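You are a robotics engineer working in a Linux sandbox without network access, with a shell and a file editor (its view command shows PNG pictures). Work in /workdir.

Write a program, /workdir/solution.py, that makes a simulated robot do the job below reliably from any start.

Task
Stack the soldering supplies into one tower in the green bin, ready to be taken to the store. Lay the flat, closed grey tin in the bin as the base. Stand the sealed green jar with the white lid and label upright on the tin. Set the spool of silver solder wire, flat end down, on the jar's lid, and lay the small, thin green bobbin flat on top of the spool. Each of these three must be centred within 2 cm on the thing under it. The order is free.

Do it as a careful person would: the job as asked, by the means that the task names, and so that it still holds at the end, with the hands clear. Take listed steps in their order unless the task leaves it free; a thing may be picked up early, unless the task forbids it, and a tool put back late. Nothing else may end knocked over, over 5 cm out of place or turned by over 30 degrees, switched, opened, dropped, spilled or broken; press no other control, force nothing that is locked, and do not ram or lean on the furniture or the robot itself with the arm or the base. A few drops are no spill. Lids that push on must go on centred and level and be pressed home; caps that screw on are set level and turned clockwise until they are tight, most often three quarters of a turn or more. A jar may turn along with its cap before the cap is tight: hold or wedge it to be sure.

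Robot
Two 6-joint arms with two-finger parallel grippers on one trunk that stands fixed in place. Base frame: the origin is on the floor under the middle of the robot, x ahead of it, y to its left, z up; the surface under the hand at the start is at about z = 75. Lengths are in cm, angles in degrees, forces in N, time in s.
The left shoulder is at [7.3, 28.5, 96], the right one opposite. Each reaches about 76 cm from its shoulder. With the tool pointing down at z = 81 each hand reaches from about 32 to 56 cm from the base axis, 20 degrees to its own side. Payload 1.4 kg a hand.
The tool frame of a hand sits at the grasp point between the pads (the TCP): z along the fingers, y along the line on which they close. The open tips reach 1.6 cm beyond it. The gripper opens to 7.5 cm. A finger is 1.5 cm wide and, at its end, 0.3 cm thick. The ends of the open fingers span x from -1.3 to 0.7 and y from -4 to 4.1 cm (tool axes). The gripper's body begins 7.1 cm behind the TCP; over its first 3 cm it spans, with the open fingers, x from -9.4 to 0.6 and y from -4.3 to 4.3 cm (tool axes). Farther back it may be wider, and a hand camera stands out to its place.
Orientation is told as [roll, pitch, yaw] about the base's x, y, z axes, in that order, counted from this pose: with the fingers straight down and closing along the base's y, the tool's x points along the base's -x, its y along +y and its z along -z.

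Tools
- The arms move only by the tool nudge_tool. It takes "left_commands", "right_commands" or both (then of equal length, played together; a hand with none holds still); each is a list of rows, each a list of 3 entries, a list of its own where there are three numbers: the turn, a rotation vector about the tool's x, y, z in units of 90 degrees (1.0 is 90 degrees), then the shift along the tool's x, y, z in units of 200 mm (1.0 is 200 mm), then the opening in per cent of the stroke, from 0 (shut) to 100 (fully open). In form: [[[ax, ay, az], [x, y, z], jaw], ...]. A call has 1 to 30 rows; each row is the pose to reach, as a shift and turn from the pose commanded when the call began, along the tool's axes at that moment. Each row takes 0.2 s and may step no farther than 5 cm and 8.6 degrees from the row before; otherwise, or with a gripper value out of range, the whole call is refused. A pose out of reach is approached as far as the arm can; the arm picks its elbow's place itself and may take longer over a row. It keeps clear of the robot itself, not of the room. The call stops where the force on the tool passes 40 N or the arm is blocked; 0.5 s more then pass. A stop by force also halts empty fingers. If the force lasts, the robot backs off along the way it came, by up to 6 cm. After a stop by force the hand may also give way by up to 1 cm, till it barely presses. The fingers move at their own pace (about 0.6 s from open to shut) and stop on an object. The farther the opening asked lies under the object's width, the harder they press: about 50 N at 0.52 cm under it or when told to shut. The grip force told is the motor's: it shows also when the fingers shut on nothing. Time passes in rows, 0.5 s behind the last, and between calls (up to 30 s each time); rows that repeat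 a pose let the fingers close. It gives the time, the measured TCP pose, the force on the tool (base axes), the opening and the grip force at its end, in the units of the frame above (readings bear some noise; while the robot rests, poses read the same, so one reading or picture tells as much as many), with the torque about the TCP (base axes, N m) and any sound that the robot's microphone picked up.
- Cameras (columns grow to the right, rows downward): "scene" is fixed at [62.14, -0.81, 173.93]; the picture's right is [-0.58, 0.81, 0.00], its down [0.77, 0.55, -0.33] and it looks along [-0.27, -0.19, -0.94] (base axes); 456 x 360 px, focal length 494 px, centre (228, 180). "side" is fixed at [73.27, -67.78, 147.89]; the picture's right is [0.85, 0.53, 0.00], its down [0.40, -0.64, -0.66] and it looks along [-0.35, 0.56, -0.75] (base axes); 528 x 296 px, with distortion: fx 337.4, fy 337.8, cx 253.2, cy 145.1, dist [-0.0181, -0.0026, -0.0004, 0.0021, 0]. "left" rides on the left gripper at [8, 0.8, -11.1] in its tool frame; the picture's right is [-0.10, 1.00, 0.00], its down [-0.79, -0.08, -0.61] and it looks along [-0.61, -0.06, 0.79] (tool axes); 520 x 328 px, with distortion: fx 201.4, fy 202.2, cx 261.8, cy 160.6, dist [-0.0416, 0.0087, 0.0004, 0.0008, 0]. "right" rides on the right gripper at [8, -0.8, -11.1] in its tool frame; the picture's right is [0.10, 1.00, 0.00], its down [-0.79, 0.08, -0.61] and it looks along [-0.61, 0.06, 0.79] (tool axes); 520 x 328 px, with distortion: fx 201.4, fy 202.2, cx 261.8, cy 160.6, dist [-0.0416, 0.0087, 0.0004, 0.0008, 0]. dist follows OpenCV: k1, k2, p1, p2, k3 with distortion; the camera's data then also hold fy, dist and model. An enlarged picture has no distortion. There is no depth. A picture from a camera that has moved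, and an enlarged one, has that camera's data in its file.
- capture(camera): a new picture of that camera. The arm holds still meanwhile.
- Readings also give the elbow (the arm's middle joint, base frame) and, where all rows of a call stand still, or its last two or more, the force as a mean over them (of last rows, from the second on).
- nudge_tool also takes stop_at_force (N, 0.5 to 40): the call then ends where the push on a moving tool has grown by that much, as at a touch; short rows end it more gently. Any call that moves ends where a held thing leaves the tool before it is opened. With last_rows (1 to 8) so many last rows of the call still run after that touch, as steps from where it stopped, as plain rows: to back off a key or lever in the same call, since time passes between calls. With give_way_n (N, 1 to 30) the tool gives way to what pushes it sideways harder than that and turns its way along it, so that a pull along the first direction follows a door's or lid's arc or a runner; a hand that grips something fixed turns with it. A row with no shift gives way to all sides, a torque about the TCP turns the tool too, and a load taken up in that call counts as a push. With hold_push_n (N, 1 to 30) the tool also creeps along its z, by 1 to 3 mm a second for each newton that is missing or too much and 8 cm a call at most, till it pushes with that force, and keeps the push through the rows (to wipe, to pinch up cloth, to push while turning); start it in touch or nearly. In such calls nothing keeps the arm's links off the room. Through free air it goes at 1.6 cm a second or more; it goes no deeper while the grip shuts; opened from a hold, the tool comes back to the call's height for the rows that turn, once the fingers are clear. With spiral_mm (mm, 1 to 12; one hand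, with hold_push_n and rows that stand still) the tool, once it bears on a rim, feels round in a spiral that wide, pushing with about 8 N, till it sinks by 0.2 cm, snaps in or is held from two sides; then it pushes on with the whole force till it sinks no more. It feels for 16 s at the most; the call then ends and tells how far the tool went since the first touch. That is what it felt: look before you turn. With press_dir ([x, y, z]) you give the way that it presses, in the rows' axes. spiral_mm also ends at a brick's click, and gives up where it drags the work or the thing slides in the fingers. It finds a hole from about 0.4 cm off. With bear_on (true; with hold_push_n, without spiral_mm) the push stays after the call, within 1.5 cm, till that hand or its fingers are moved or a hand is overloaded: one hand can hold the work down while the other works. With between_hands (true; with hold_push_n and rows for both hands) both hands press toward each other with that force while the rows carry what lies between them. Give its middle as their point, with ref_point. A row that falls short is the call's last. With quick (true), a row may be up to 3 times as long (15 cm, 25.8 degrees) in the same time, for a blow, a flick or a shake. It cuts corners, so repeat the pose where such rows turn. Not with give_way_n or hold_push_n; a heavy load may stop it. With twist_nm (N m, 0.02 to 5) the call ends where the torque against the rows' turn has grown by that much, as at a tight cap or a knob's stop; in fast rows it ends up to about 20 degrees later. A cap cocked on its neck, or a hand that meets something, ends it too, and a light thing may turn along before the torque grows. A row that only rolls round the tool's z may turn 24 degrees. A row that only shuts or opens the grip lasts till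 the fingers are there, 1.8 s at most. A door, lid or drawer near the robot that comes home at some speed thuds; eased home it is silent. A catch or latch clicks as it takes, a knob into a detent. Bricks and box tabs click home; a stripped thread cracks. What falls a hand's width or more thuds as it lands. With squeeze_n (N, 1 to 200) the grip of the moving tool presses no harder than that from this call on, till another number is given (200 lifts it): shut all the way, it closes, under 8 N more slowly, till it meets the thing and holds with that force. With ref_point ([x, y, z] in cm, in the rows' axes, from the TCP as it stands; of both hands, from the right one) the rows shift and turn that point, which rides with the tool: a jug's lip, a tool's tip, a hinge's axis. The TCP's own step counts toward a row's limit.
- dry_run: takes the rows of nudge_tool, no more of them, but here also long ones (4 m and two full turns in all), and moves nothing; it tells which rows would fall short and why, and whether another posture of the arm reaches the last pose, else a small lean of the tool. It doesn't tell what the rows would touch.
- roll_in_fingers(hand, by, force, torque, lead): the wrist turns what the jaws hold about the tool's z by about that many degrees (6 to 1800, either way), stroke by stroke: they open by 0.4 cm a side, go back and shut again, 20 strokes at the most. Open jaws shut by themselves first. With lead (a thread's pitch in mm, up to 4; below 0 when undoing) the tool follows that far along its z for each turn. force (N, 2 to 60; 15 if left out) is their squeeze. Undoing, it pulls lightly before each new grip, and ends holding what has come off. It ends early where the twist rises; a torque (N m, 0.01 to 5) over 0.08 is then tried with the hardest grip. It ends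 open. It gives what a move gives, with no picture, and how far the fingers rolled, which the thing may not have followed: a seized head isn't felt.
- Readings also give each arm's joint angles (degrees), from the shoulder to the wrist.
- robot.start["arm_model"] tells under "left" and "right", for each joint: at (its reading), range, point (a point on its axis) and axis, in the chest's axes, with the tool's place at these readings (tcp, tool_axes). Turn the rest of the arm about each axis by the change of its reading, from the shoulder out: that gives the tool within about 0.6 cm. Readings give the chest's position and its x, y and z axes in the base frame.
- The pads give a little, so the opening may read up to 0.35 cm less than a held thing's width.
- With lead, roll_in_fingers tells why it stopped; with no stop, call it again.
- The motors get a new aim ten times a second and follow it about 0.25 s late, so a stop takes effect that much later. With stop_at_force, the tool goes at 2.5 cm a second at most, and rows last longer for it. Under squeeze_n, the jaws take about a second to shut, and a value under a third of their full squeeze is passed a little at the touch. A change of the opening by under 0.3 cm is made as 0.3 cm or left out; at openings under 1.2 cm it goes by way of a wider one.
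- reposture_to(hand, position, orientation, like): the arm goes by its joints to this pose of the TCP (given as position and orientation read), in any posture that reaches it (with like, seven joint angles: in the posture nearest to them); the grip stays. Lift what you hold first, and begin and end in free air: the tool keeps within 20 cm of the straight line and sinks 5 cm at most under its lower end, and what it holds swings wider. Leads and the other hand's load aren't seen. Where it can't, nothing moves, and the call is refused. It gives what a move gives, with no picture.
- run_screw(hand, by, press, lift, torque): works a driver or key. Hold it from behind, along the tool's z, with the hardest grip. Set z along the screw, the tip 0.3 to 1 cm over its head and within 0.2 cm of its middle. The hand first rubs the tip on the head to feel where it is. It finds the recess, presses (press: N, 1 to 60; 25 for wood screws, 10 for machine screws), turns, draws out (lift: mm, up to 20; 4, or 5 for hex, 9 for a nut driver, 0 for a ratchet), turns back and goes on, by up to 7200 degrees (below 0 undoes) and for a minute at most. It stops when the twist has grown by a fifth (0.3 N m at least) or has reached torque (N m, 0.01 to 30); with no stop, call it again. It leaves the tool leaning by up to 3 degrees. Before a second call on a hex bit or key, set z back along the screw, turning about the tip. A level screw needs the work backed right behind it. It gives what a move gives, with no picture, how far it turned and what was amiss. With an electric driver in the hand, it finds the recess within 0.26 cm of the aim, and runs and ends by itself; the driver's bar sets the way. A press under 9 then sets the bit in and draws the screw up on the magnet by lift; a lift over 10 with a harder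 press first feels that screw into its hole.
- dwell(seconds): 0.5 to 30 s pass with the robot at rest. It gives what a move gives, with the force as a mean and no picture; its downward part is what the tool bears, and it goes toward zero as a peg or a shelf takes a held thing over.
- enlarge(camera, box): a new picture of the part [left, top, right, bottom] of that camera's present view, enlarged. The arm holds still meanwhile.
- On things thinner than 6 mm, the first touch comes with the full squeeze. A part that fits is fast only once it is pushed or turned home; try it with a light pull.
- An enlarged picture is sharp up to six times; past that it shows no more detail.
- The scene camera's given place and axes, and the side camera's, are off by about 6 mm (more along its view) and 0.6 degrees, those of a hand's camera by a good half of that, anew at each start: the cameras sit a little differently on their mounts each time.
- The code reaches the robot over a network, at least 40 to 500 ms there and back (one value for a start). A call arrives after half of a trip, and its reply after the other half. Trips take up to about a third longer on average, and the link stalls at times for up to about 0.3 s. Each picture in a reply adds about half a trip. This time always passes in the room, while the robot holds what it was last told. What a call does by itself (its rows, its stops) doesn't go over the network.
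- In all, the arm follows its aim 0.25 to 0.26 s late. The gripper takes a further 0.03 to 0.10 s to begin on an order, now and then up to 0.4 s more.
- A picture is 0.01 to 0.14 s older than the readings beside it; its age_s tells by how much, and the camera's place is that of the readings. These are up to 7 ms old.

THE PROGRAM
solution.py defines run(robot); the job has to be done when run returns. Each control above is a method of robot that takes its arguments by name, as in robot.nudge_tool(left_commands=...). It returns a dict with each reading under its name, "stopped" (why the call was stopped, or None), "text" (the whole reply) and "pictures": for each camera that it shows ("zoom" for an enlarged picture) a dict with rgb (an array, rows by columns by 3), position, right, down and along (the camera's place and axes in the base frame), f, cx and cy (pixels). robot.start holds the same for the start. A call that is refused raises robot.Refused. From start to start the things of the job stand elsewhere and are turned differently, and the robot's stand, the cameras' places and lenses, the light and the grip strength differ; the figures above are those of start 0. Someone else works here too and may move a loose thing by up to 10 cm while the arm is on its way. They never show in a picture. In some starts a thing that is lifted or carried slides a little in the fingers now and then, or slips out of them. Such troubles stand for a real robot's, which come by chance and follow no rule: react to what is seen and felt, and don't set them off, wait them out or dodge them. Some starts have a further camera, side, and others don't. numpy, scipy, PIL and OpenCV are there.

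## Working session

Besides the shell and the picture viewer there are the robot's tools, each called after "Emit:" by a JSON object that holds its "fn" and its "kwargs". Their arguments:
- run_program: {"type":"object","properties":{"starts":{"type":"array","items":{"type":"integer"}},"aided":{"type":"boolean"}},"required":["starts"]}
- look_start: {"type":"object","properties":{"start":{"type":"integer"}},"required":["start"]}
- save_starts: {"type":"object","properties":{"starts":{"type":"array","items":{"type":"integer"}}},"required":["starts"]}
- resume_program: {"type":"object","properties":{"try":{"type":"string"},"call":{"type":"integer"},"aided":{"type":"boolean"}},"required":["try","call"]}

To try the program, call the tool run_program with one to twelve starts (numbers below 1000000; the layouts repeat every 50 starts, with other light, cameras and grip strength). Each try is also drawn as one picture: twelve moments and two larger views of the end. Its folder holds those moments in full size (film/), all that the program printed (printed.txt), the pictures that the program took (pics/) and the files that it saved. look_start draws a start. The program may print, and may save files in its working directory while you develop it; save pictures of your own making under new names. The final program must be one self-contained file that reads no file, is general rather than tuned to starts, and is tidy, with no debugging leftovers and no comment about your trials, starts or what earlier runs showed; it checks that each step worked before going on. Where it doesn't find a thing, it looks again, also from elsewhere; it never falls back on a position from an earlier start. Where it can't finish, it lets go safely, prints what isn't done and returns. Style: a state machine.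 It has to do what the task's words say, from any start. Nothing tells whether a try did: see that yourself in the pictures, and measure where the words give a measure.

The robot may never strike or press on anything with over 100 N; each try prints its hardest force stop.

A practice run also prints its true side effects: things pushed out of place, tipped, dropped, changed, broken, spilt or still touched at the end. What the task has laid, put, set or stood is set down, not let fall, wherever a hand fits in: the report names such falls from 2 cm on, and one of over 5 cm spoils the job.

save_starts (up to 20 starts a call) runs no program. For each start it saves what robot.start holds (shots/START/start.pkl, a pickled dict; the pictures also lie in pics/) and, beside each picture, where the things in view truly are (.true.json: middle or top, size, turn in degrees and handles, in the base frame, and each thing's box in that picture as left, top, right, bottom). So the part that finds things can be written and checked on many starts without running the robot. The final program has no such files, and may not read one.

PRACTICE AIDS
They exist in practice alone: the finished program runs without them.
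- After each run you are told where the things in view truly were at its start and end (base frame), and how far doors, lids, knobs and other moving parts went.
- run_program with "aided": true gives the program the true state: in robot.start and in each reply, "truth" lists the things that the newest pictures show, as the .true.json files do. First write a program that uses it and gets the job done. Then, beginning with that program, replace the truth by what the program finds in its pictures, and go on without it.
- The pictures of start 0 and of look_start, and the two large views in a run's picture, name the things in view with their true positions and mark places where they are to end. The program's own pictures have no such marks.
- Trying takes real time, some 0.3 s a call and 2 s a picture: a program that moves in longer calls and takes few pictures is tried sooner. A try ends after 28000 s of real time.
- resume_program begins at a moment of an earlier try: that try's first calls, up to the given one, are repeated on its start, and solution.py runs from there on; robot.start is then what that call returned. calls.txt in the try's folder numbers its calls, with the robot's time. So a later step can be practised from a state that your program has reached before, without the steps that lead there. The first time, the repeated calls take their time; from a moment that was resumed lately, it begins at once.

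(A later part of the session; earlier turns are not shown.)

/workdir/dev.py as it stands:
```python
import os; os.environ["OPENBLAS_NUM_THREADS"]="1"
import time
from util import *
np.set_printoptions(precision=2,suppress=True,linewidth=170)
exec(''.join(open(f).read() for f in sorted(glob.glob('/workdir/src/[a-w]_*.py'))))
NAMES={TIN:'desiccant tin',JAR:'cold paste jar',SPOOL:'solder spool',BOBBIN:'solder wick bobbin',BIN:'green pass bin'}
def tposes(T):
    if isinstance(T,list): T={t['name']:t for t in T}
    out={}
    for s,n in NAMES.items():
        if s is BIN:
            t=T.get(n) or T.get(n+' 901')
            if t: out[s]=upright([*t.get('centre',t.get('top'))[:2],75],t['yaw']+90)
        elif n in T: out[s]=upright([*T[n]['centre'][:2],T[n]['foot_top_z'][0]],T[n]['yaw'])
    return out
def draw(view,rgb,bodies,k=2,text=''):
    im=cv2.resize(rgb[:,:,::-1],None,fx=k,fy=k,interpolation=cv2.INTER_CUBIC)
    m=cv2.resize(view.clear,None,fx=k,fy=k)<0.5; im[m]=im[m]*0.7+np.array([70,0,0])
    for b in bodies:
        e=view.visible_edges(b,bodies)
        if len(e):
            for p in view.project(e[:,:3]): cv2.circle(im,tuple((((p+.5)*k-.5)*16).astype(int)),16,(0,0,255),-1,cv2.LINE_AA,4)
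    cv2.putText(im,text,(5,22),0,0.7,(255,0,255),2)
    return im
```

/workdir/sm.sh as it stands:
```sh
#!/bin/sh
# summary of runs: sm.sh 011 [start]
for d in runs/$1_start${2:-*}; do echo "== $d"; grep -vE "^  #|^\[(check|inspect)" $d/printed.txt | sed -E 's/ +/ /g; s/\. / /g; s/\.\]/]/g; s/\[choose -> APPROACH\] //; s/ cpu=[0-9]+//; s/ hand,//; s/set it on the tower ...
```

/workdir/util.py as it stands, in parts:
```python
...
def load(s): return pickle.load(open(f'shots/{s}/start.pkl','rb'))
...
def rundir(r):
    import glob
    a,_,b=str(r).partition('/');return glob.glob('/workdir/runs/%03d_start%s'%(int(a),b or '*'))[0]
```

Emit:
{"fn": "run_program", "kwargs": {"starts": [31,5,19,46], "aided": true}}

```text
start 31: the program ran to its end; ended at 338 s after 207 calls; force stops 0; side effects: none; picture: runs/013_start31/film.png
truly, at the start (base frame, cm): desiccant tin middle [74.6, -14.3, 75.7], turned -83.0 degrees; green pass bin 901 top [66.2, 5.0, 75.4], turned -86.0 degrees; cold paste jar middle [48.2, 3.0, 78.0], turned -30.0 degrees; solder spool middle [39.1, 19.5, 77.0], turned -124.0 degrees; solder wick bobbin middle [41.7, -18.1, 75.4], turned 96.0 degrees; lid middle [48.2, 3.0, 80.6], turned -30.0 degrees; pin headers box middle [50.0, -70.0, 78.0], turned -60.0 degrees; green pass bin middle [66.2, 5.0, 78.0], turned -86.0 degrees; small transformer middle [61.5, 36.6, 77.7], turned -88.0 degrees
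truly, at the end (base frame, cm): desiccant tin middle [59.8, 4.9, 76.1], turned -172.0 degrees; green pass bin 901 top [63.5, 4.4, 75.4], turned -86.0 degrees; cold paste jar middle [59.2, 5.0, 79.8], turned 72.0 degrees; solder spool middle [58.4, 5.0, 85.1], turned -117.0 degrees; solder wick bobbin middle [58.2, 5.1, 87.6], turned 124.0 degrees; pin headers box middle [50.0, -70.0, 78.0], turned -60.0 degrees; small transformer middle [61.0, 43.5, 77.7], turned -79.0 degrees; black antistatic tray middle [61.2, 40.0, 76.2], turned -83.0 degrees; small transformer middle [61.5, 36.6, 77.7], turned -88.0 degrees
 l to(1) [ 40.7 -17.1  76.7 -53.7  34.    0. ] err [ 0.  -0.   0.3] 0.2 lead [-0.3  0.2 -1.3] [ 0.7  0.5 -0. ]
  #191 jaws 0.0 -> 4.28 F36.1 z76.96
  #192 l to(1) [ 40.8 -17.3  80.  -53.5  34.2  -0.1] err [-0.  -0.1 -0.1] 0.1 lead [ 0.2 -0.3  1.3] [-0.8 -0.8 -0.1]
  #193 l to(2) [ 56.1   6.1  93.6 -25.5  34.2   0. ] err [-0.1  0.   0.1] 0.6 lead [ 0.2  0.2 -0.4] [0.1 0.3 0.1]
  #194 look [ 0.5  0.1 -0. ] [ 0.4 -0.1  0.3] bin m0.96 s0.7 e-1.0,+0.5 | tin? m0.93 s0.1 e-1.1,+0.5 | jar m0.86 s0.3 e-1.3,+0.7 | spo m0.96 s1.0 e-0.9,+0.5 | HELD m0.98 tilt1 e-1.0,+0.5,-0.0 tt1
  #195 l to(1) [ 56.9   5.7  91.9 -25.5  34.3   0. ] err [-0.  0.  0.] 0.2 lead [ 0.   0.  -0.8] [ 0.2  0.4 -0.4]
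  #196 l to(1) [ 56.9   5.7  90.4 -25.5  34.3   0. ] err [ 0.2 -0.  -0.1] 0.1 lead [-0.2  0.  -0.8] [ 0.1  0.3 -0.4]
  #197 look [-0.1  0.1  0. ] [ 0.1  0.1 -0. ] bin m1.00 s0.5 e-1.0,+0.4 | tin? m0.98 s0.1 e-1.0,+0.5 | jar m0.82 s0.4 e-1.3,+0.7 | spo m0.98 s0.8 e-0.9,+0.5 | HELD m0.99 tilt0 e-0.7,+0.4,-0.0 tt1
  #198 l to(1) [ 57.    5.7  89.9 -25.5  34.4   0. ] err [-0.   0.2 -0.9] 0.6 lead [-0.1 -0.2  0.1] [-0.2 -0.1 -0.2]
  #199 l to(1) [ 57.    5.7  89.3 -25.5  34.4   0. ] err [-0.   0.1 -0.3] 0.3 lead [-0.1 -0.3  0.4] [-0.4 -0.3 -0.2]
  #200 down [ 0.13  0.09 -0.01] [0.1 0.5 0.2]
  #201 jaws 6.5 -> 6.48 F0.0 z88.99
  #202 l to(1) [ 57.1   5.8  91.4 -25.6  34.8  -0. ] err [-0.1 -0.1 -0.1] 0.1 lead [-0.  -0.1 -0.4] [0.1 0.7 0. ]
  #203 l to(1) [ 53.3   7.5  94.7 -25.5  30.    0. ] err [-0.2  0.2 -0.4] 0.8 lead [-0.1  0.   0.7] [-0.4 -0.4 -0.1]
  #204 look [-0.2 -0.1  0.1] [-0.1  0.1 -0.1] bin m0.96 s0.9 e-1.0,+0.4 | tra? m0.00 s0.1 | tin m0.89 s0.2 e-0.9,+0.6 | jar? m0.00 s0.6 e-1.3,+0.7 | spo m0.93 s0.7 e-0.9,+0.5 | bob m0.92 s1.0 e-0.9,+0.5
[check -> CHOOSE] t=333 cpu=28 tin[58.9  5.5 75.4]  jar[57.9  5.7 76.8]  spo[57.5  5.5 83.1]  bob[57.3  5.6 87.1]
  #205 l to(1) [26. 50. 95. 35.  5.  0.] err [ 0.1 -0.2 -0.2] 0.7 lead [-0.   0.3  0.1] [ 0.1  0.1 -0.2]
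  #207 look [-0.   0.4 -0.3] [-0.2  0.3 -0.6] bin m0.90 s1.0 | tra m0.99 s1.0 | tin m0.93 s0.4 e-0.9,+0.5 | jar? m0.00 s0.5 e-1.3,+0.7 | spo? m0.00 s0.8 e-1.0,+0.5 | bob m0.91 s1.0 e-0.8,+0.5
  #207 look [-0.3  0.4 -0. ] [ 0.1  0.2 -0.3] bin m0.83 s0.9 | tra? m0.00 s0.1 | tin m0.81 s0.3 e-0.8,+0.7 | jar? m0.00 s0.6 e-1.3,+0.6 | spo m0.88 s0.8 e-0.9,+0.4 | bob m0.85 s1.0 e-0.9,+0.5
[inspect -> FINISH] t=338 cpu=28 tin[58.9  5.5 75.4]  jar[57.9  5.7 76.8]  spo[57.5  5.5 83.1]  bob[57.3  5.6 87.1]
The tower stands in the bin.

start 5: the program ran to its end; ended at 345 s after 198 calls; force stops 0; side effects: none; picture: runs/013_start5/film.png
truly, at the start (base frame, cm): desiccant tin middle [78.4, -21.2, 75.7], turned -44.0 degrees; green pass bin 901 top [72.1, 5.0, 75.4], turned -86.0 degrees; cold paste jar middle [54.1, 3.0, 78.0], turned -30.0 degrees; solder spool middle [43.7, 14.2, 77.0], turned -101.0 degrees; solder wick bobbin middle [45.7, -4.3, 75.4], turned 160.0 degrees; lid middle [54.1, 3.0, 80.6], turned -30.0 degrees; pin headers box middle [50.0, -70.0, 78.0], turned -60.0 degrees
truly, at the end (base frame, cm): desiccant tin middle [68.9, 4.6, 76.1], turned 1.0 degrees; green pass bin 901 top [69.7, 4.6, 75.4], turned -88.0 degrees; cold paste jar middle [68.9, 4.5, 79.8], turned 26.0 degrees; solder spool middle [68.7, 4.5, 85.1], turned -86.0 degrees; solder wick bobbin middle [68.6, 4.5, 87.6], turned 161.0 degrees; pin headers box middle [50.0, -70.0, 78.0], turned -60.0 degrees; small transformer middle [66.9, 43.5, 77.7], turned -79.0 degrees
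6.6  3.5 48.   0. ] err [ 0.   0.2 -0.2] 0.4 lead [-0.   0.1  0.6] [-0.4 -0.9  0.4]
  #181 look [-0.  -0.1 -0.1] [ 0.1  0.1 -0. ] bin m0.96 s0.6 e-0.2,-1.0 | tra m0.79 s0.7 | tin? m0.88 s0.1 e-0.3,-1.0 | jar m0.84 s0.5 e+0.0,-1.1 | spo m0.97 s0.7 e+0.0,-1.0 | bob m1.00 s0.6 e-0.0,-1.0
  #182 l to(1) [53.1 13.6 84.6  3.7 48.   0. ] err [-0.2 -0.  -0.3] 0.3 lead [ 0.5 -0.1  0.1] [-0.2 -0.4  0.3]
  #183 l to(1) [53.1 13.6 83.3  3.7 48.   0. ] err [ 0.1 -0.2  0.1] 0.2 lead [ 0.4  0.1 -0.1] [-0.1 -0.3  0.4]
  #184 look [-0.1  0.1  0.1] [-0.1 -0.   0.1] bin m0.92 s0.7 e-0.2,-1.1 | tra m0.91 s0.6 | jar? m0.00 s0.5 e+0.0,-1.2 | spo m0.92 s0.5 e+0.1,-1.1
  #185 l to(1) [53.1 13.6 82.9  3.8 48.   0. ] err [ 0.3 -0.1  0.3] 0.7 lead [ 0.1  0.2 -0.4] [0.4 0.2 0.5]
  #186 l to(1) [53.1 13.6 81.1  3.8 48.   0. ] err [0.3 0.  0.2] 0.5 lead [-0.2  0.2 -0.6] [0.4 0.6 0.1]
  #187 l to(1) [53.1 13.6 80.5  3.8 48.   0. ] err [0.1 0.  0.1] 0.3 lead [-0.3  0.2 -0.7] [ 0.2  0.6 -0.1]
  #188 jaws 0.0 -> 0.75 F43.1 z80.50
  #189 l to(1) [54.6 13.2 80.5  3.9 48.3  0.1] err [-0.5  0.2 -0. ] 1.0 lead [ 0.3 -0.  -0.6] [-0.3 -0.  -0.1]
  #190 l to(1) [60.1 11.9 80.5  3.9 48.3  0.1] err [-0.3 -0.3 -0. ] 1.0 lead [ 0.6  0.2 -0.5] [-0.4 -0.5  0.8]
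  #191 l to(1) [63.1 11.1 80.5  3.9 48.3  0.1] err [-0.1 -0.2 -0.1] 0.7 lead [ 0.7  0.4 -0.5] [-0.4 -0.9  1.4]
  #192 jaws 3.0 -> 2.96 F0.1 z80.60
  #193 l to(1) [63.1 10.9 84.2  3.6 48.4 -0.3] err [-0.1  0.1 -0.4] 0.6 lead [0.4 0.1 1.5] [-0.5 -1.5  0.4]
  #194 l to(1) [56.5 13.3 87.6  3.5 30.   0. ] err [-0.2  0.  -0.3] 0.3 lead [ 0.4 -0.   1.2] [-0.9 -1.   0.3]
  #195 look [0.2 0.1 0. ] [ 0.1 -0.   0.5] bin m0.88 s0.8 e+0.1,-0.8 | tra m1.00 s0.6 | tin m0.84 s0.2 e+0.1,-0.8 | jar m0.91 s0.5 e+0.3,-0.9 | spo? m0.00 s0.1 e+0.4,-0.9
[check -> CHOOSE] t=340 cpu=25 tin[69.   3.8 75.4]  jar[69.2  3.6 76.8]  spo[69.1  3.6 83.1]  bob[69.   3.6 87.1]
  #196 l to(1) [26. 50. 95. 35.  5.  0.] err [-0.2 -0.1 -0.1] 0.5 lead [0.2 0.1 0. ] [-0.3 -0.2 -0. ]
  #198 look [-0.2 -0.4  0.1] [ 0.8  0.2 -0.2] bin m0.94 s0.6 | tra m0.75 s0.9 | tin? m0.00 s0.6 e+0.2,-0.7 | jar? m0.00 s0.5 e+0.4,-0.9 | spo? m0.00 s0.6 e+0.5,-0.9 | bob m1.00 s0.9 e+0.4,-0.8
  #198 look [ 0.2 -1.  -0.2] [-0.2 -0.1 -0.3] bin m0.87 s0.7 | tin? m0.00 s0.6 e+0.2,-0.6 | jar? m0.00 s0.6 e+0.4,-0.8 | spo m0.84 s0.7 e+0.4,-0.9 | bob m0.84 s1.0 e+0.5,-0.8
[inspect -> FINISH] t=345 cpu=25 tin[69.   3.8 75.4]  jar[69.2  3.6 76.8]  spo[69.1  3.6 83.1]  bob[69.   3.6 87.1]
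The tower stands in the bin.

start 19: the program ran to its end; ended at 438 s after 227 calls; force stops 0; side effects: none; picture: runs/013_start19/film.png
truly, at the start (base frame, cm): desiccant tin middle [65.5, -24.1, 75.7], turned 56.0 degrees; green pass bin 901 top [64.3, 5.0, 75.4], turned -86.0 degrees; cold paste jar middle [46.3, 3.0, 78.0], turned -30.0 degrees; solder spool middle [39.7, 12.3, 77.0], turned -79.0 degrees; solder wick bobbin middle [48.8, -13.0, 75.4], turned -42.0 degrees; lid middle [46.3, 3.0, 80.6], turned -30.0 degrees; pin headers box middle [40.0, -70.0, 78.0], turned -60.0 degrees
truly, at the end (base frame, cm): desiccant tin middle [60.9, 4.9, 76.1], turned 2.0 degrees; green pass bin 901 top [61.8, 4.9, 75.4], turned -87.0 degrees; cold paste jar middle [60.6, 4.7, 79.8], turned -24.0 degrees; solder spool middle [60.6, 4.0, 85.1], turned -124.0 degrees; solder wick bobbin middle [60.6, 4.0, 87.6], turned -57.0 degrees; pin headers box middle [40.0, -70.0, 78.0], turned -60.0 degrees; small transformer middle [59.1, 43.5, 77.7], turned -79.0 degrees; black antistatic tray middle [59.3, 40.0, 76.2], turned -83.0 degrees; small transformer middle [59.6, 36.6, 77.7], turned -88.0 degrees
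1 -0.3 -0.8] [-0.4  0.2 -0.1]
  #210 look [ 0.3  0.1 -0.2] [-0.6  0.2  0. ] bin m0.95 s0.7 e-0.5,+1.0 | tra m0.74 s0.8 | tin? m0.00 s0.1 e-0.4,+1.0 | jar? m0.00 s0.5 e-0.7,+0.9 | spo m0.94 s1.0 e-0.1,+1.0 | bob m0.78 s0.6 e-0.2,+1.0
  #211 r to(1) [41.9 10.3 84.4  4.  56.   0. ] err [-0.  -0.2 -0.1] 0.6 lead [-0.1  0.  -0.7] [ 0.   0.1 -0. ]
  #212 r to(1) [41.9 10.3 83.1  4.  56.   0. ] err [0.1 0.2 0.1] 0.5 lead [-0.2 -0.1 -0.8] [-0.4  0.4  0. ]
  #213 look [-0.1 -0.1 -0.1] [ 0.1  0.2 -0.1] bin m0.97 s0.7 e-0.5,+0.9 | tra? m0.50 s0.9 | jar m0.93 s0.5 e-0.6,+1.0 | spo m0.90 s0.8 e+0.0,+1.0 | bob? m0.00 s0.1 e-0.2,+1.0
  #214 r to(1) [41.9 10.3 82.7  3.9 56.   0. ] err [-0.   0.  -0.1] 0.3 lead [-0.1 -0.1 -0.7] [-0.7  0.3 -0. ]
  #215 r to(1) [41.9 10.3 80.9  3.9 56.   0. ] err [-0.1 -0.   0. ] 0.2 lead [-0.1 -0.1 -0.7] [-0.6  0.1 -0.1]
  #216 r to(1) [41.9 10.3 80.3  3.9 56.   0. ] err [0.  0.  0.1] 0.2 lead [-0.1 -0.2 -0.8] [-0.7 -0.  -0.2]
  #217 jaws 0.0 -> 0.75 F49.0 z80.23
  #218 r to(1) [43.3 10.6 80.2  4.1 56.2  0.1] err [-0.8 -0.2 -0. ] 1.0 lead [ 0.7  0.  -0.6] [ 0.2  0.1 -0.1]
  #219 r to(1) [50.9 12.1 80.2  4.1 56.2  0.1] err [-0.2  0.2 -0. ] 0.7 lead [ 0.9 -0.2 -0.5] [ 0.9  0.  -0.1]
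  #220 r to(1) [54.8 12.8 80.2  4.1 56.2  0.1] err [-0.   0.1 -0.1] 0.5 lead [ 0.9 -0.3 -0.5] [ 1.4 -0.1 -0.2]
  #221 jaws 3.0 -> 2.96 F0.1 z80.40
  #222 r to(1) [55.6 12.6 84.   3.8 56.5  0.7] err [-0.1 -0.  -0.3] 0.3 lead [0.2 0.2 1.3] [ 1.  -0.7  0.1]
  #223 r to(1) [47.5  6.2 87.4  4.1 38.   0. ] err [-0.1 -0.1 -0.3] 0.5 lead [-0.1 -0.1  0.6] [ 0.7  0.1 -0.4]
  #224 look [0.1 0.  0. ] [ 0.  -0.3  0.3] bin m0.99 s0.7 e+0.0,+1.1 | tra m0.76 s0.6 | jar? m0.00 s0.6 e-0.2,+1.4 | spo m0.87 s0.8 e+0.3,+1.1 | bob m0.88 s0.9 e+0.2,+1.2
[check -> CHOOSE] t=431 cpu=31 tin[60.9  6.2 75.4]  jar[60.4  6.1 76.8]  spo[60.9  5.1 83.1]  bob[60.8  5.2 87.1]
  #225 r to(1) [ 26. -50.  95. -35.   5.   0.] err [-0.  0. -0.] 0.3 lead [ 0.1 -0.1 -0.1] [0.6 0.  0.3]
  #227 look [ 0.2  0.  -0.1] [-0.  -0.   0.2] bin m0.91 s0.6 | tra? m0.79 s0.2 | tin? m0.00 s0.5 e+0.0,+1.4 | jar? m0.00 s0.8 e-0.1,+1.5 | spo? m0.00 s0.8 e+0.4,+1.2 | bob m0.69 s1.0 e+0.1,+1.2
  #227 look [0.3 0.4 0.1] [-0.  -0.3  0.3] bin m0.92 s0.6 | tra m0.78 s0.7 | tin m0.94 s0.5 e+0.0,+1.4 | jar? m0.00 s0.8 e+0.1,+0.7 | spo? m0.00 s0.7 e+0.6,+0.4 | bob m0.77 s0.9 e-0.0,+1.1
[inspect -> FINISH] t=437 cpu=32 tin[60.9  6.2 75.4]  jar[60.4  6.1 76.8]  spo[60.9  5.1 83.1]  bob[60.8  5.2 87.1]
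The tower stands in the bin.

start 46: the program ran to its end; ended at 190 s after 124 calls; force stops 0; side effects: none; picture: runs/013_start46/film.png
truly, at the start (base frame, cm): desiccant tin middle [65.3, -34.5, 75.7], turned -38.0 degrees; green pass bin 901 top [55.0, -14.0, 75.4], turned -86.0 degrees; cold paste jar middle [37.0, -16.0, 78.0], turned -30.0 degrees; solder spool middle [30.8, 5.7, 77.0], turned -153.0 degrees; solder wick bobbin middle [27.9, -28.5, 75.4], turned 177.0 degrees; lid middle [37.0, -16.0, 80.6], turned -30.0 degrees; small transformer middle [50.3, 17.6, 77.7], turned -88.0 degrees; green pass bin middle [55.0, -14.0, 78.0], turned -86.0 degrees; black antistatic tray middle [50.0, 21.0, 76.2], turned -83.0 degrees; small transformer middle [49.8, 24.5, 77.7], turned -79.0 degrees
truly, at the end (base frame, cm): desiccant tin middle [53.5, -14.1, 76.1], turned 64.0 degrees; green pass bin 901 top [55.2, -14.1, 75.4], turned -86.0 degrees; cold paste jar middle [53.3, -14.2, 79.8], turned -36.0 degrees; solder spool middle [53.3, -14.4, 85.1], turned 172.0 degrees; solder wick bobbin middle [53.2, -14.3, 87.6], turned 145.0 degrees; pin headers box middle [50.0, -70.0, 78.0], turned -60.0 degrees; black antistatic tray middle [50.0, 21.0, 76.2], turned -83.0 degrees; small transformer middle [50.3, 17.6, 77.7], turned -88.0 degrees
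  0.   0.1] 0.2 lead [-0.2  0.  -0.3] [-0.3 -0.   0.1]
  #108 jaws 0.0 -> 4.24 F33.9 z76.81
  #109 r to(1) [ 28.  -28.1  79.8  50.6  20.2  -0.6] err [0.3 0.  0.2] 0.4 lead [0.2 0.  0.3] [ 0.  -0.7  0.1]
  #110 r to(2) [ 52.3 -13.7  93.4  19.4  20.2   0. ] err [ 0.1 -0.   0. ] 0.1 lead [-0.1  0.1 -0.3] [-0.4  0.4 -0.3]
  #111 look [ 0.1  0.1 -0.1] [-0.1  0.4  0.9] bin m0.94 s0.5 e+0.1,+1.2 | tra m1.00 s0.7 | tin m0.92 s0.3 e+0.2,+1.1 | jar? m0.00 s0.4 e+0.2,+1.1 | spo m0.96 s0.9 e+0.2,+1.1 | HELD m0.95 tilt1 e+0.1,+0.9,+0.0 tt1
  #112 r to(1) [ 53.2 -13.4  91.9  19.4  21.1   0. ] err [ 0.1 -0.  -0.1] 0.3 lead [-0.1  0.1 -0.7] [-0.2  0.4 -0.3]
  #113 r to(1) [ 53.2 -13.4  90.4  19.4  21.1   0. ] err [ 0.   0.  -0.4] 0.4 lead [-0.2  0.1 -0.3] [-0.1  0.2  0. ]
  #114 look [-0.  0. -0.] [-0.1  0.1  0. ] bin m0.99 s0.5 e+0.1,+1.1 | tra m1.00 s0.6 | tin m0.95 s0.3 e+0.2,+1.1 | jar? m0.00 s0.4 e+0.2,+1.1 | spo m0.94 s0.7 e+0.2,+1.1 | HELD m0.98 tilt1 e+0.2,+1.0,+0.0 tt0
  #115 r to(1) [ 53.2 -13.4  89.9  19.4  21.4   0. ] err [-0.1  0.  -0.5] 1.1 lead [-0.   0.1  0.1] [ 0.3 -0.8  0.3]
  #116 r to(1) [ 53.2 -13.4  89.3  19.4  21.4   0. ] err [-0.   0.  -0.2] 0.3 lead [0.  0.  0.3] [ 0.4 -0.8 -0. ]
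  #117 down [-0.01 -0.05  0.06] [ 0.1  0.  -0. ]
  #118 jaws 6.5 -> 6.55 F0.1 z88.79
  #119 r to(1) [ 53.3 -13.5  91.2  19.5  21.8  -0. ] err [0.1 0.1 0.1] 0.2 lead [-0.   0.1  0.8] [ 0.3 -0.6  0.2]
  #120 r to(1) [ 52.1 -13.8  94.7  19.4  20.    0. ] err [ 0.   0.1 -0.1] 0.1 lead [-0.   0.1  1. ] [ 0.2 -0.8 -0.1]
  #121 look [ 0.  -0.  -0.1] [0.1 0.1 0. ] bin m0.95 s0.7 e+0.1,+1.1 | tra m1.00 s0.7 | tin m0.85 s0.3 e+0.2,+1.1 | jar? m0.00 s0.4 e+0.2,+1.1 | spo m0.95 s0.8 e+0.2,+1.1 | bob m0.96 s1.0 e+0.2,+1.0
[check -> CHOOSE] t=185 cpu=12 tin[ 53.7 -13.   75.4]  jar[ 53.5 -13.1  76.8]  spo[ 53.5 -13.3  83.1]  bob[ 53.4 -13.3  87.1]
  #122 r to(1) [ 26. -50.  95. -35.   5.   0.] err [ 0.1  0.  -0.1] 0.4 lead [-0.  -0.1 -0. ] [ 0.4 -0.   0. ]
  #124 look [ 0.1 -0.3  0.2] [-0.1  0.1  0.9] bin m0.83 s0.9 | tra m1.00 s0.4 | tin? m0.00 s0.4 e+0.2,+1.2 | jar? m0.00 s0.4 e+0.2,+1.2 | spo? m0.00 s0.7 e+0.2,+1.2 | bob m1.00 s1.0 e+0.1,+1.0
  #124 look [-0.4  0.6 -0. ] [0.6 0.4 0.1] bin m0.87 s0.9 | tra m0.80 s0.3 | tin? m0.00 s0.3 e+0.2,+1.1 | jar? m0.00 s0.5 e+0.2,+1.1 | spo? m0.00 s1.0 e+0.2,+1.1 | bob m0.73 s1.0 e+0.1,+1.0
[inspect -> FINISH] t=190 cpu=13 tin[ 53.7 -13.   75.4]  jar[ 53.5 -13.1  76.8]  spo[ 53.5 -13.3  83.1]  bob[ 53.4 -13.3  87.1]
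The tower stands in the bin.
```

```bash
cd /workdir && W=150 ./sm.sh 013 | grep -v survey; sed -n '/jar: set/,/bobbin: set/p' runs/013_start31/printed.txt | grep -E "look|down|jaws|check" | cut -c1-230
```

```text
== runs/013_start19
right tin: RAKE t=38 cost 53.6 take [ 67 -26 77 -64 0 52] leave [ 60 -21 77 -64 0 52]
right tin: RAKE t=71 cost 54.2 take [ 61 -13 77 -57 0 52] leave [ 57 -18 77 -57 0 52]
right spool: RELAY t=99 cost 1.3 take [39 13 78 52 20 0] leave [32 -0 78 49 20 0]
right jar: RELAY t=140 cost 1.9 take [46 4 78 10 25 0] leave [ 36 -12 78 31 25 0]
right bin: SLIDE t=182 cost 13.9 take [57 13 80 4 56 0] leave [42 10 80 4 56 0]
right tin: RAKE t=218 cost 10.4 take [ 60 -20 77 -61 0 52] leave [ 55 -24 77 -61 0 52]
right tin: STACK t=250 cost 6.9 take [ 49 -27 77 39 34 0] leave [45 3 77 4 34 0]
right jar: STACK t=292 cost 0.9 take [ 36 -12 78 31 34 0] leave [48 3 80 23 34 0]
right spool: STACK t=332 cost 1.0 take [32 -1 78 49 34 0] leave [48 3 86 8 34 0]
right bobbin: STACK t=366 cost 1.0 take [ 48 -13 77 22 34 0] leave [47 3 89 8 34 0]
right bin: SLIDE t=400 cost 9.0 take [42 10 80 4 56 0] leave [55 13 80 4 56 0]
The tower stands in the bin.
== runs/013_start31
right bin: SLIDE t=21 cost 1.9 take [58 -2 81 4 36 0] leave [55 -2 81 4 36 0]
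right tin: RAKE t=44 cost 34.6 take [ 77 -18 76 118 0 -60] leave [ 68 -19 76 118 0 -60]
right tin: RAKE t=71 cost 23.8 take [ 69 -19 77 -56 0 52] leave [ 61 -16 77 -56 0 52]
right tin: RAKE t=102 cost 20.2 take [ 61 -13 77 -10 40 0] leave [ 57 -13 77 -10 40 0]
right jar: RELAY t=124 cost 14.1 take [47 4 78 9 20 0] leave [34 4 78 50 20 0]
right tin: STACK t=159 cost 9.6 take [ 55 -13 77 84 44 0] leave [59 5 77 3 44 0]
left jar: STACK t=196 cost 2.8 take [ 34 4 78 -43 38 0] leave [59 6 80 6 38 0]
left spool: STACK t=237 cost 0.9 take [ 38 20 78 -17 34 0] leave [ 57 6 86 -10 34 0]
[approach -> CHOOSE] t=240
left jar: STACK t=240 cost 2.9 take [57 6 80 5 38 0] leave [59 6 80 5 38 0]
left spool: STACK t=273 cost 1.2 take [ 38 20 78 -17 34 0] leave [ 58 6 86 -10 34 0]
left bobbin: STACK t=303 cost 0.8 take [ 41 -17 77 -54 34 0] leave [ 57 6 89 -25 34 0]
The tower stands in the bin.
== runs/013_start46
right tin: RELAY t=24 cost 13.6 take [ 64 -32 77 -37 47 0] leave [ 52 -32 77 -2 47 0]
right tin: STACK t=57 cost 1.4 take [ 54 -32 77 -3 20 0] leave [ 53 -14 77 65 20 0]
right jar: STACK t=88 cost 0.0 take [ 37 -15 78 25 20 0] leave [ 53 -13 80 20 20 0]
right spool: STACK t=122 cost 0.0 take [30 6 78 56 20 0] leave [ 53 -13 86 20 20 0]
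right bobbin: STACK t=154 cost 0.5 take [ 28 -28 77 51 20 0] leave [ 53 -13 89 19 20 0]
The tower stands in the bin.
== runs/013_start5
right jar: RELAY t=22 cost 2.2 take [54 2 78 34 30 0] leave [31 -0 78 50 30 0]
right bin: SLIDE t=57 cost 8.5 take [66 -4 80 4 56 0] leave [54 -1 80 4 56 0]
right tin: RAKE t=87 cost 53.1 take [ 77 -18 76 111 0 -60] leave [ 71 -24 76 111 0 -60]
right tin: RAKE t=115 cost 53.6 take [ 70 -22 77 72 0 -52] leave [ 68 -25 77 72 0 -52]
right tin: RAKE t=138 cost 14.7 take [ 75 -27 77 90 0 -52] leave [ 68 -34 77 90 0 -52]
right tin: STACK t=163 cost 9.3 take [ 64 -36 77 -14 47 0] leave [58 6 77 3 47 0]
left jar: STACK t=208 cost 2.0 take [ 31 -0 78 -51 34 0] leave [59 6 80 -9 34 0]
left spool: STACK t=252 cost 1.0 take [ 43 13 78 -24 34 0] leave [59 7 86 -9 34 0]
left bobbin: STACK t=284 cost 1.1 take [ 45 -5 77 -12 34 0] leave [59 6 89 -9 34 0]
left bin: SLIDE t=314 cost 5.1 take [53 14 80 3 48 0] leave [63 11 80 3 48 0]
The tower stands in the bin.
  #114 look [-0.3  0.1  0.2] [-0.3 -0.1  0.2] bin m0.91 s0.7 e-0.4,+0.8 | bob m0.92 s0.8 e-0.6,+0.6 | jar m0.88 s1.0 e-0.6,+0.7
  #117 look [-0.   0.1 -0. ] [0.1 0.  0. ] bin m0.88 s0.7 e-0.4,+0.8 | bob m0.86 s0.4 e-0.6,+0.6 | jar m0.84 s1.0 e-0.6,+0.7
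  #121 jaws 0.0 -> 6.08 F36.1 z78.32
  #124 look [ 1.3  0.3 -0.9] [0.5 0.5 0.7] bin m0.99 s0.6 e-0.6,+0.7 | tra m0.74 s0.5 | tin m0.93 s0.6 e-0.5,+0.7 | HELD m0.94 tilt1 e-0.9,+0.5,+0.1 tt1
  #127 look [ 0.2  0.2 -0.3] [0.1 0.3 0.2] bin m0.97 s0.5 e-1.0,+0.6 | tra m0.63 s0.5 | tin? m0.51 s0.1 e-0.9,+0.6 | HELD m0.96 tilt2 e-0.8,+0.2,+0.3 tt3
  #131 down [-0.45  0.42 -0.43] [-0.2  0.5  0.2]
  #132 jaws 7.5 -> 7.52 F0.0 z79.78
  #135 look [-0.1 -0.3  0.3] [-0.4 -0.4 -0.1] bin m0.99 s0.8 e-0.9,+0.8 | tra m0.70 s0.7 | tin? m0.00 s0.1 e-0.8,+0.8 | jar m0.95 s0.9 e-0.4,+0.7
[check -> CHOOSE] t=237 cpu=25 tin[59.   5.7 75.4]  jar[57.6  5.6 76.8]
  #137 look [-1.2 -0.4  0.7] [-0.6 -0.7 -1.3] bin m0.90 s0.7 e-0.8,+0.7 | spo m0.93 s1.0 e-0.5,+0.8 | bob m0.95 s1.0 e-0.5,+0.5 | tra m0.89 s0.4 | jar m0.90 s0.7 e-0.6,+0.7
  #139 look [ 0.6  0.4 -0.7] [0.2 0.  0. ] bin m0.99 s0.8 e-0.7,+0.6 | tra m0.83 s0.4 | jar m0.91 s0.9 e-0.7,+0.6
  #142 look [ 0.   0.1 -0. ] [0.1 0.2 0.1] bin m1.00 s0.7 e-0.8,+0.5 | tra m0.74 s0.5 | jar m0.93 s0.8 e-0.7,+0.5
  #146 jaws 0.0 -> 6.12 F36.2 z79.90
  #149 look [ 0.3  0.1 -0.4] [ 0.3 -0.   0.1] bin m0.96 s0.5 e-0.9,+0.5 | tra m0.96 s0.5 | tin m0.93 s0.5 e-1.0,+0.6 | HELD m0.87 tilt1 e-1.7,+0.3,+0.5 tt1
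  #152 look [-0.3 -0.2  0.2] [ 0.1  0.2 -0.3] bin m1.00 s0.5 e-0.8,+0.6 | tra m0.95 s0.4 | tin m0.64 s0.5 e-0.8,+0.6 | HELD m0.85 tilt0 e-0.3,+0.8,-0.3 tt1
  #156 down [-0.15  0.16 -0.23] [ 0.3 -0.4  0.2]
  #157 jaws 7.5 -> 7.52 F0.0 z79.73
  #160 look [0.3 0.  0.1] [-0.  -0.3  0.2] bin m0.98 s0.8 e-0.9,+0.6 | tra m1.00 s0.6 | tin? m0.00 s0.1 e-1.0,+0.6 | jar m0.92 s0.9 e-0.9,+0.6
[check -> CHOOSE] t=273 cpu=26 tin[58.8  5.5 75.4]  jar[58.3  5.6 76.8]
  #162 look [-0.9 -0.4  0.7] [-0.5 -0.3 -0.5] bin m0.89 s0.6 e-0.8,+0.6 | spo m0.93 s1.0 e-0.5,+0.8 | bob m0.93 s1.0 e-0.7,+0.6 | tra m1.00 s0.6 | jar m0.91 s0.6 e-0.8,+0.7
  #165 look [-0.1 -0.   0. ] [0.1 0.  0. ] bin m0.96 s0.5 e-0.7,+0.5 | spo m0.93 s1.0 e-0.5,+0.8 | bob m0.93 s1.0 e-0.7,+0.6 | tra m0.79 s0.4 | jar m0.91 s0.4 e-0.7,+0.7
  #169 jaws 0.0 -> 5.80 F37.6 z77.77
  #172 look [ 0.9  0.6 -0.9] [ 0.7 -0.2  0.2] bin m0.93 s0.6 e-0.8,+0.4 | tra m1.00 s0.2 | tin? m0.00 s0.1 e-0.8,+0.5 | jar m0.89 s0.9 e-1.4,+0.5 | HELD m0.97 tilt1 e-1.7,+0.3,+0.0 tt1
  #175 look [0. 0. 0.] [0.1 0.3 0. ] bin m0.98 s0.6 e-1.0,+0.4 | tra? m0.00 s0.2 | jar m0.76 s0.6 e-1.4,+0.5 | HELD m0.91 tilt1 e-0.9,+0.4,-0.0 tt2
  #178 down [-0.03  0.05 -0.17] [ 0.1  0.4 -0.1]
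  #179 jaws 7.5 -> 7.52 F0.0 z85.84
  #182 look [ 0.1 -0.2  0.1] [-0.2  0.1  0. ] bin m0.99 s0.8 e-1.0,+0.5 | tra m1.00 s0.3 | tin? m0.00 s0.1 e-1.0,+0.5 | jar m0.83 s0.5 e-1.3,+0.7 | spo m0.98 s1.0 e-0.9,+0.5
[check -> CHOOSE] t=303 cpu=27 tin[58.8  5.4 75.4]  jar[57.9  5.7 76.8]  spo[57.4  5.5 83.1]
```

```bash
cd /workdir && cat > t_seq.py <<'E'
"""t_seq.py RUN/start hand thing from to: truth of a thing against the hand's reading"""
from dev import *
import sys
log,obs=pickle.load(open(rundir(sys.argv[1])+'/log.pkl','rb'));h=sys.argv[2]
for i in range(int(sys.argv[4]),int(sys.argv[5])+1):
    k,kw,o=log[i];t=[t for t in o.get('truth') or [] if sys.argv[3] in t['name']]
    print(i,k[:5],o.get(h+'_position'),o.get(h+'_orientation'),o.get(h+'_width'),o.get(h+'_wrist_force'),[(x['centre'],x['tilt']) for x in t])
E
python3 t_seq.py 13/31 left jar 123 135;python3 t_seq.py 13/31 left "solder spool" 173 182; python3 t_seq.py 13/19 right "solder spool" 176 190; grep -m1 survey runs/013_start31/printed.txt
```

```text
123 nudge [59.53, 5.87, 84.84] [3.1, -34.2, 5.9] 6.08 [-13.1, 7.7, -6.2] [([60.3, 5.9, 85.0], 1)]
124 captu None None None None [([60.3, 5.9, 85.0], 1)]
125 nudge [59.0, 5.31, 85.79] [3.4, -35.2, 17.0] 6.08 [-7.6, 4.9, -4.6] [([60.7, 5.7, 85.8], 1)]
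126 nudge [58.38, 5.18, 82.06] [5.0, -33.8, 16.0] 6.08 [-2.7, 1.4, -6.6] [([59.6, 5.6, 81.8], 3)]
127 captu None None None None [([59.6, 5.5, 81.8], 3)]
128 nudge [58.5, 4.45, 84.42] [2.7, -35.5, 17.1] 6.08 [2.5, -1.6, -7.3] [([59.7, 4.8, 84.3], 1)]
129 nudge [58.16, 4.93, 82.0] [2.4, -35.6, 17.4] 6.08 [8.7, -5.6, -5.8] [([58.7, 5.0, 82.0], 1)]
130 nudge [58.35, 4.59, 81.45] [1.6, -36.4, 17.7] 6.08 [4.0, -2.4, -4.6] [([58.8, 4.6, 81.6], 1)]
131 nudge [57.78, 5.14, 79.53] [3.0, -36.0, 16.7] 6.08 [5.6, -4.1, 4.3] [([58.0, 4.9, 79.8], 0)]
132 nudge [57.94, 4.92, 79.62] [2.3, -36.5, 17.3] 7.52 [-3.2, 2.6, 1.3] [([58.0, 4.9, 79.8], 0)]
133 nudge [57.93, 4.55, 85.86] [2.1, -36.7, 17.3] 7.52 [6.9, -4.5, -1.6] [([58.0, 4.9, 79.8], 0)]
134 nudge [55.43, 6.44, 89.89] [1.7, -26.8, 6.0] 7.52 [7.4, -5.2, -1.2] [([58.0, 4.9, 79.8], 0)]
135 captu None None None None [([58.0, 4.9, 79.8], 0)]
173 nudge [57.7, 4.93, 88.14] [1.0, -28.7, -7.9] 5.8 [4.8, -2.7, -1.4] [([59.0, 5.2, 87.8], 2)]
174 nudge [57.56, 5.08, 86.47] [1.1, -28.2, -7.9] 5.8 [13.6, -7.1, -2.1] [([58.6, 5.2, 86.1], 2)]
175 captu None None None None [([58.6, 5.2, 86.1], 2)]
176 nudge [57.54, 4.97, 86.39] [0.5, -29.2, -7.4] 5.8 [17.1, -8.0, -1.3] [([58.4, 5.0, 86.1], 1)]
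177 nudge [57.57, 4.96, 86.03] [0.7, -29.4, -7.5] 5.8 [-1.1, 0.3, -3.3] [([58.4, 5.0, 85.9], 1)]
178 nudge [57.64, 5.1, 85.26] [0.8, -29.4, -7.6] 5.8 [-1.0, 0.6, 0.8] [([58.4, 5.0, 85.2], 1)]
179 nudge [57.64, 5.08, 85.27] [0.8, -29.4, -7.6] 7.52 [0.3, 0.5, -1.4] [([58.3, 5.0, 85.1], 0)]
180 nudge [57.5, 4.8, 89.56] [0.9, -29.4, -7.9] 7.52 [-14.2, 7.7, -3.0] [([58.3, 5.0, 85.1], 0)]
181 nudge [54.96, 6.76, 93.23] [1.0, -25.6, -7.8] 7.52 [5.9, -4.2, 0.3] [([58.3, 5.0, 85.1], 0)]
182 captu None None None None [([58.3, 5.0, 85.1], 0)]
176 captu None None None None [([47.1, 2.0, 90.9], 0)]
177 nudge [47.86, 2.38, 89.65] [3.1, -37.2, 4.4] 5.82 [-0.7, 0.2, -0.5] [([47.9, 1.9, 88.1], 1)]
178 nudge [47.99, 2.49, 88.17] [3.8, -37.6, 4.0] 5.82 [0.2, 1.0, 0.0] [([48.1, 2.0, 86.6], 2)]
179 captu None None None None [([48.0, 2.0, 86.6], 2)]
180 nudge [47.73, 2.46, 87.28] [3.2, -36.7, 4.3] 5.82 [1.0, 1.5, -0.4] [([47.8, 1.9, 85.7], 1)]
181 nudge [47.82, 2.39, 86.86] [3.1, -36.4, 4.4] 5.82 [1.0, 3.0, -2.1] [([47.9, 1.9, 85.3], 1)]
182 nudge [47.78, 2.66, 86.66] [3.1, -36.2, 4.7] 5.82 [-2.6, -2.2, 3.1] [([47.9, 2.0, 85.2], 1)]
183 nudge [47.76, 2.62, 86.44] [2.9, -36.0, 4.8] 7.5 [-4.5, -3.6, 0.9] [([47.9, 2.1, 85.1], 0)]
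184 nudge [47.71, 2.53, 90.49] [2.6, -35.6, 5.0] 7.5 [0.2, 1.0, -2.2] [([47.9, 2.1, 85.1], 0)]
185 nudge [47.11, 1.9, 94.4] [3.1, -33.6, 4.7] 7.5 [-0.8, -0.4, -2.8] [([47.9, 2.1, 85.1], 0)]
186 captu None None None None [([47.9, 2.1, 85.1], 0)]
187 nudge [44.94, -15.28, 85.68] [0.4, -38.0, 19.7] 6.51 [3.4, 2.1, -0.5] [([47.9, 2.1, 85.1], 0)]
188 captu None None None None [([47.9, 2.1, 85.1], 0)]
189 nudge [48.56, -12.89, 80.02] [0.5, -36.9, 19.9] 6.51 [-6.8, -2.6, 2.9] [([47.9, 2.1, 85.1], 0)]
190 nudge [48.7, -12.82, 78.81] [0.5, -36.7, 19.9] 6.51 [-2.3, -1.9, 1.5] [([47.9, 2.1, 85.1], 0)]
[survey -> CHOOSE] t=21 cpu=2 front 24.2 bin[65.7  5.7 75. ] spo[38.7 20.4 75. ] bob[ 40.9 -17.1  75. ] tin[ 73.8 -13.7  75. ] tra[59.1 40.9 75. ] jar[47.6  3.7 75. ] mounts [[7.94, 0.72, -11.35], [7.56, -0.94, -10.98]]
```

```bash
cd /workdir && grep -E "^  #(12[2-9]|13[0-3]|14[7-9]|15[0-8]) (l to|down)" runs/013_start31/printed.txt | cut -c1-200; python3 - <<'E'
import pickle,numpy as np
np.set_printoptions(precision=2,suppress=True,linewidth=200)
log,_=pickle.load(open('runs/013_start31/log.pkl','rb'))
for i in (123,125,126,128,129,130,131):
    k,kw,o=log[i];r=kw['left_commands'];print(i,o['t'],o['left_joint angles'],len(r),np.array(r[-1][0])*90,np.array(r[-1][1])*20)
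print(log[124][2]['pictures']['left']['position'],log[123][2]['pictures'].keys())
E
cat t_lag.py | head -30
```

```text
  #122 l to(1) [ 34.    3.9  81.3 -43.1  38.3   0.1] err [-0.1  0.  -0.4] 0.5 lead [ 2.1 -1.9  3. ] [-4.4 -5.1  0. ]
  #123 l to(2) [58.2  6.  86.3  5.6 38.3  0. ] err [-0.1  0.2 -0. ] 0.4 lead [ 1.9 -0.5  2.8] [-1.8 -5.6  1.1]
  #125 l to(1) [58.8  5.6 86.3 17.6 38.1  0. ] err [-0.   0.3 -0.1] 0.5 lead [ 1.4 -0.8  2.7] [-1.4 -5.3  0.6]
  #126 l to(1) [58.8  5.6 84.8 17.6 38.1  0. ] err [-0.6  0.1 -2.4] 2.4 lead [ 2.  -0.9  5. ] [-2.6 -7.4  0.7]
  #128 l to(1) [58.3  5.4 84.4 17.6 37.9  0. ] err [ 0.2 -0.2  0.2] 0.0 lead [ 1.8 -0.7  4.9] [-2.6 -7.3  0.7]
  #129 l to(1) [58.3  5.4 81.6 17.6 37.9  0. ] err [-0.1  0.2  0.5] 0.3 lead [ 1.9 -0.9  4.4] [-2.4 -7.2  0.6]
  #130 l to(1) [58.3  5.4 80.4 17.6 37.9  0. ] err [ 0.1 -0.1  1.2] 1.3 lead [ 1.7 -0.8  3.2] [-1.8 -6.   0.7]
  #131 down [-0.45  0.42 -0.43] [-0.2  0.5  0.2]
  #133 l to(1) [58.   5.6 85.9 17.5 38.9 -0.3] err [-0.1 -0.3  0.1] 0.3 lead [0.1 0.1 0.7] [-0.5 -0.4  0.2]
  #147 l to(1) [56.9  5.4 86.1  4.6 37.9  0.3] err [-0.1 -0.2 -0.6] 0.9 lead [ 1.9 -0.8  4.7] [-3.1 -6.9  0.2]
  #148 l to(1) [57.8  5.8 86.1 17.4 37.9  0. ] err [-0.3 -0.3 -0.8] 1.0 lead [ 1.7 -0.2  3.4] [-1.5 -5.7  1.1]
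  #150 l to(1) [58.1  5.4 86.2  5.4 37.9  0. ] err [-0.1 -0.2 -0.6] 0.7 lead [ 2.  -0.4  4.3] [-2.8 -6.5  0.3]
  #151 l to(1) [58.1  5.4 84.7  5.4 37.9  0. ] err [-0.1  0.2 -0.2] 0.7 lead [ 2.1 -0.6  4.5] [-2.8 -7.1  0.5]
  #153 l to(1) [58.1  5.5 84.3  5.4 37.4  0. ] err [-0.2 -0.1  0.4] 0.4 lead [ 2.3 -0.5  4.1] [-2.9 -7.1  0.9]
  #154 l to(1) [58.1  5.5 81.5  5.4 37.4  0. ] err [ 0.3 -0.1  1.4] 1.7 lead [ 2.1 -0.5  2.7] [-2.1 -5.7  1.1]
  #155 l to(1) [58.1  5.5 80.3  5.4 37.4  0. ] err [-0.1  0.1  0.2] 0.3 lead [ 2.2 -0.6  2.5] [-1.9 -5.6  0.9]
  #156 down [-0.15  0.16 -0.23] [ 0.3 -0.4  0.2]
  #158 l to(1) [58.3  5.5 85.8  5.7 37.9 -0.3] err [-0.2 -0.2 -0.4] 0.6 lead [0.4 0.2 1.4] [-0.8 -1.4  0.5]
123 220.4 [28.1, 63.8, 0.0, 40.1, 48.3, 111.0, 29.7] 16 [-32.08  -0.28 -37.88] [-15.65  18.09   6.11]
125 222.1 [29.9, 73.0, 0.0, 19.3, 64.5, 117.4, 42.3] 4 [-6.71 -0.34 -8.58] [ 0.36 -0.69 -1.42]
126 223.5 [30.3, 71.7, 0.0, 30.0, 57.1, 117.4, 42.6] 4 [ 0.36 -0.2  -0.2 ] [ 0.99 -0.28  1.04]
128 225.4 [30.9, 68.6, 0.0, 31.4, 56.5, 117.6, 43.1] 5 [ 1.64 -1.62 -1.04] [-1.2  -0.44 -1.86]
129 227.2 [30.6, 65.2, 0.0, 43.7, 47.3, 117.4, 42.9] 6 [-0.03  0.02 -0.02] [2.07 0.47 2.09]
130 228.6 [30.9, 65.2, 0.0, 45.1, 44.8, 117.6, 42.9] 4 [-0.16  0.1   0.23] [ 1.16 -0.15  1.3 ]
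131 231.8 [30.8, 64.9, 0.0, 50.1, 41.1, 117.9, 42.5] 13 [-2.31  4.56  2.55] [4.59 1.56 2.8 ]
[46.65  4.81 89.44] dict_keys([])
from dev import *
import sys
log,obs=pickle.load(open(rundir(sys.argv[1])+'/log.pkl','rb'))
class R: start=log[0][2]
for n in ('left','right'):
  h=Hand(R,n);prev=None
  for i,(k,kw,out) in enumerate(log[:102]):
    if k=='nudge_tool' and n+'_commands' in kw:
        A=[]
        for r in kw[n+'_commands']:
            D=np.eye(4);D[:3,:3]=Rotation.from_rotvec(np.array(r[0])*90,degrees=True).as_matrix();D[:3,3]=np.array(r[1])*20;A.append(h.aim@D)
        A=[h.aim]+A;h.aim=A[-1];h.take_readings(out);J=Posture(h.base,h.read[None]).jacobian()
        dq=np.degrees(np.linalg.solve(J,twist_between(A[max(0,len(A)-4)],A[-1])));lq=np.degrees(np.linalg.solve(J,twist_between(h.read,h.aim)))
        W={5.4:.7,6.1:5.4,5.8:2.7,4.3:.1}.get(round(h.opening,1),0);g=np.degrees(J[2]*W/100/[80,80,80,10,10,10])
        print(n[0],i,W,''.join('+' if d>.4 else '-' if d<-.4 else '.' for d in dq),(lq-g).round(2))
```

```bash
cd /workdir && grep -n "base" src/f_hand.py; cat replay.py; cat dev.py | head -40; cat t_slide.py
```

```text
25:        self.base = chest + np.array(robot.start["arm_model"][name]["point"][0]) * [1, 1, 0]
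47:        way = places - self.base
51:        centres, radii = Posture(self.base, self.pose[None]).spheres(self.side, self.opening)
57:        return np.hstack([Posture(self.base, pose[None]).jacobian(), np.eye(6, 3)])
115:        jacobian = Posture(self.base, self.read[None]).jacobian()
118:            jacobian = Posture(self.base, read[None]).jacobian()
151:        jacobian = Posture(self.base, self.read[None]).jacobian()
"""replay.py RUN [upto]: feeds logged replies to the current code"""
import sys,os; os.environ["OPENBLAS_NUM_THREADS"]="1"
import glob,pickle
from util import tile,rundir
exec(''.join(open(f).read() for f in sorted(glob.glob('/workdir/src/[a-w]_*.py'))+['/workdir/src/x_debug.py']))
class End(BaseException): pass
class Fake:
    replay=True
    class Refused(Exception): pass
    def __init__(s,run,upto=9999):
        s.log,s.obs=pickle.load(open(rundir(run)+'/log.pkl','rb'));s.start=s.log[0][2];s.i=0;s.upto=upto
    def __getattr__(s,k):
        def f(**kw):
            s.i+=1
            if s.i>=len(s.log) or s.i>s.upto or s.log[s.i][0]!=k: raise End(s.i,k)
            return s.log[s.i][2]
        return f
def replay(run,upto=9999,quiet=False):
    global _R
    import io,contextlib
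    _R=_Rob(Fake(run,upto));j=Job(_R)
    with contextlib.redirect_stdout(io.StringIO() if quiet else sys.stdout):
        try: j.run()
        except End as e: print('END',e)
    return j
if __name__=='__main__': replay(sys.argv[1],*map(int,sys.argv[2:]))
import os; os.environ["OPENBLAS_NUM_THREADS"]="1"
import time
from util import *
np.set_printoptions(precision=2,suppress=True,linewidth=170)
exec(''.join(open(f).read() for f in sorted(glob.glob('/workdir/src/[a-w]_*.py'))))
NAMES={TIN:'desiccant tin',JAR:'cold paste jar',SPOOL:'solder spool',BOBBIN:'solder wick bobbin',BIN:'green pass bin'}
def tposes(T):
    if isinstance(T,list): T={t['name']:t for t in T}
    out={}
    for s,n in NAMES.items():
        if s is BIN:
            t=T.get(n) or T.get(n+' 901')
            if t: out[s]=upright([*t.get('centre',t.get('top'))[:2],75],t['yaw']+90)
        elif n in T: out[s]=upright([*T[n]['centre'][:2],T[n]['foot_top_z'][0]],T[n]['yaw'])
    return out
def draw(view,rgb,bodies,k=2,text=''):
    im=cv2.resize(rgb[:,:,::-1],None,fx=k,fy=k,interpolation=cv2.INTER_CUBIC)
    m=cv2.resize(view.clear,None,fx=k,fy=k)<0.5; im[m]=im[m]*0.7+np.array([70,0,0])
    for b in bodies:
        e=view.visible_edges(b,bodies)
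        if len(e):
            for p in view.project(e[:,:3]): cv2.circle(im,tuple((((p+.5)*k-.5)*16).astype(int)),16,(0,0,255),-1,cv2.LINE_AA,4)
    cv2.putText(im,text,(5,22),0,0.7,(255,0,255),2)
    return im
from dev import *
import sys
for r in sys.argv[1:]:
  for d in sorted(glob.glob('runs/%03d_start*'%int(r))):
    log,obs=pickle.load(open(d+'/log.pkl','rb'))
    class R: start=log[0][2]
    for n in ('left','right'):
        h=Hand(R,n);cur=[];name=None
        for i,(k,kw,out) in enumerate(log+[log[0]]):
            if n+'_width' not in out: continue
            h.take_readings(out);s=[s for s in TOWER if abs(s.width-h.opening)<.15]
            if s and out[n+'_finger_force']>10:
                t={t['name']:t for t in out.get('truth') or []}.get(NAMES[s[0]]);name=s[0].name
                if t: cur.append((i,local(h.read,np.array(t['centre'])),t.get('tilt'),h.read[2,3]))
            elif cur:
                p=np.array([c[1] for c in cur]);j=np.linalg.norm(np.diff(p,axis=0),axis=1)
                if (len(j) and j.max()>.25) or out['stopped']:
                    t={t['name']:t for t in out.get('truth') or []}.get([v for k,v in NAMES.items() if k.name==name][0])
                    print(d[5:],name,[(cur[a+1][0],(p[a+1]-p[a]).round(1).tolist(),cur[a][2],cur[a+1][2]) for a in np.flatnonzero(j>.25)],('OUT #%d z%.1f w%.1f %s'%(i,h.read[2,3],h.opening,t and (t['centre'],t.get('tilt')))) if out['stopped'] else '')
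                cur=[]
```

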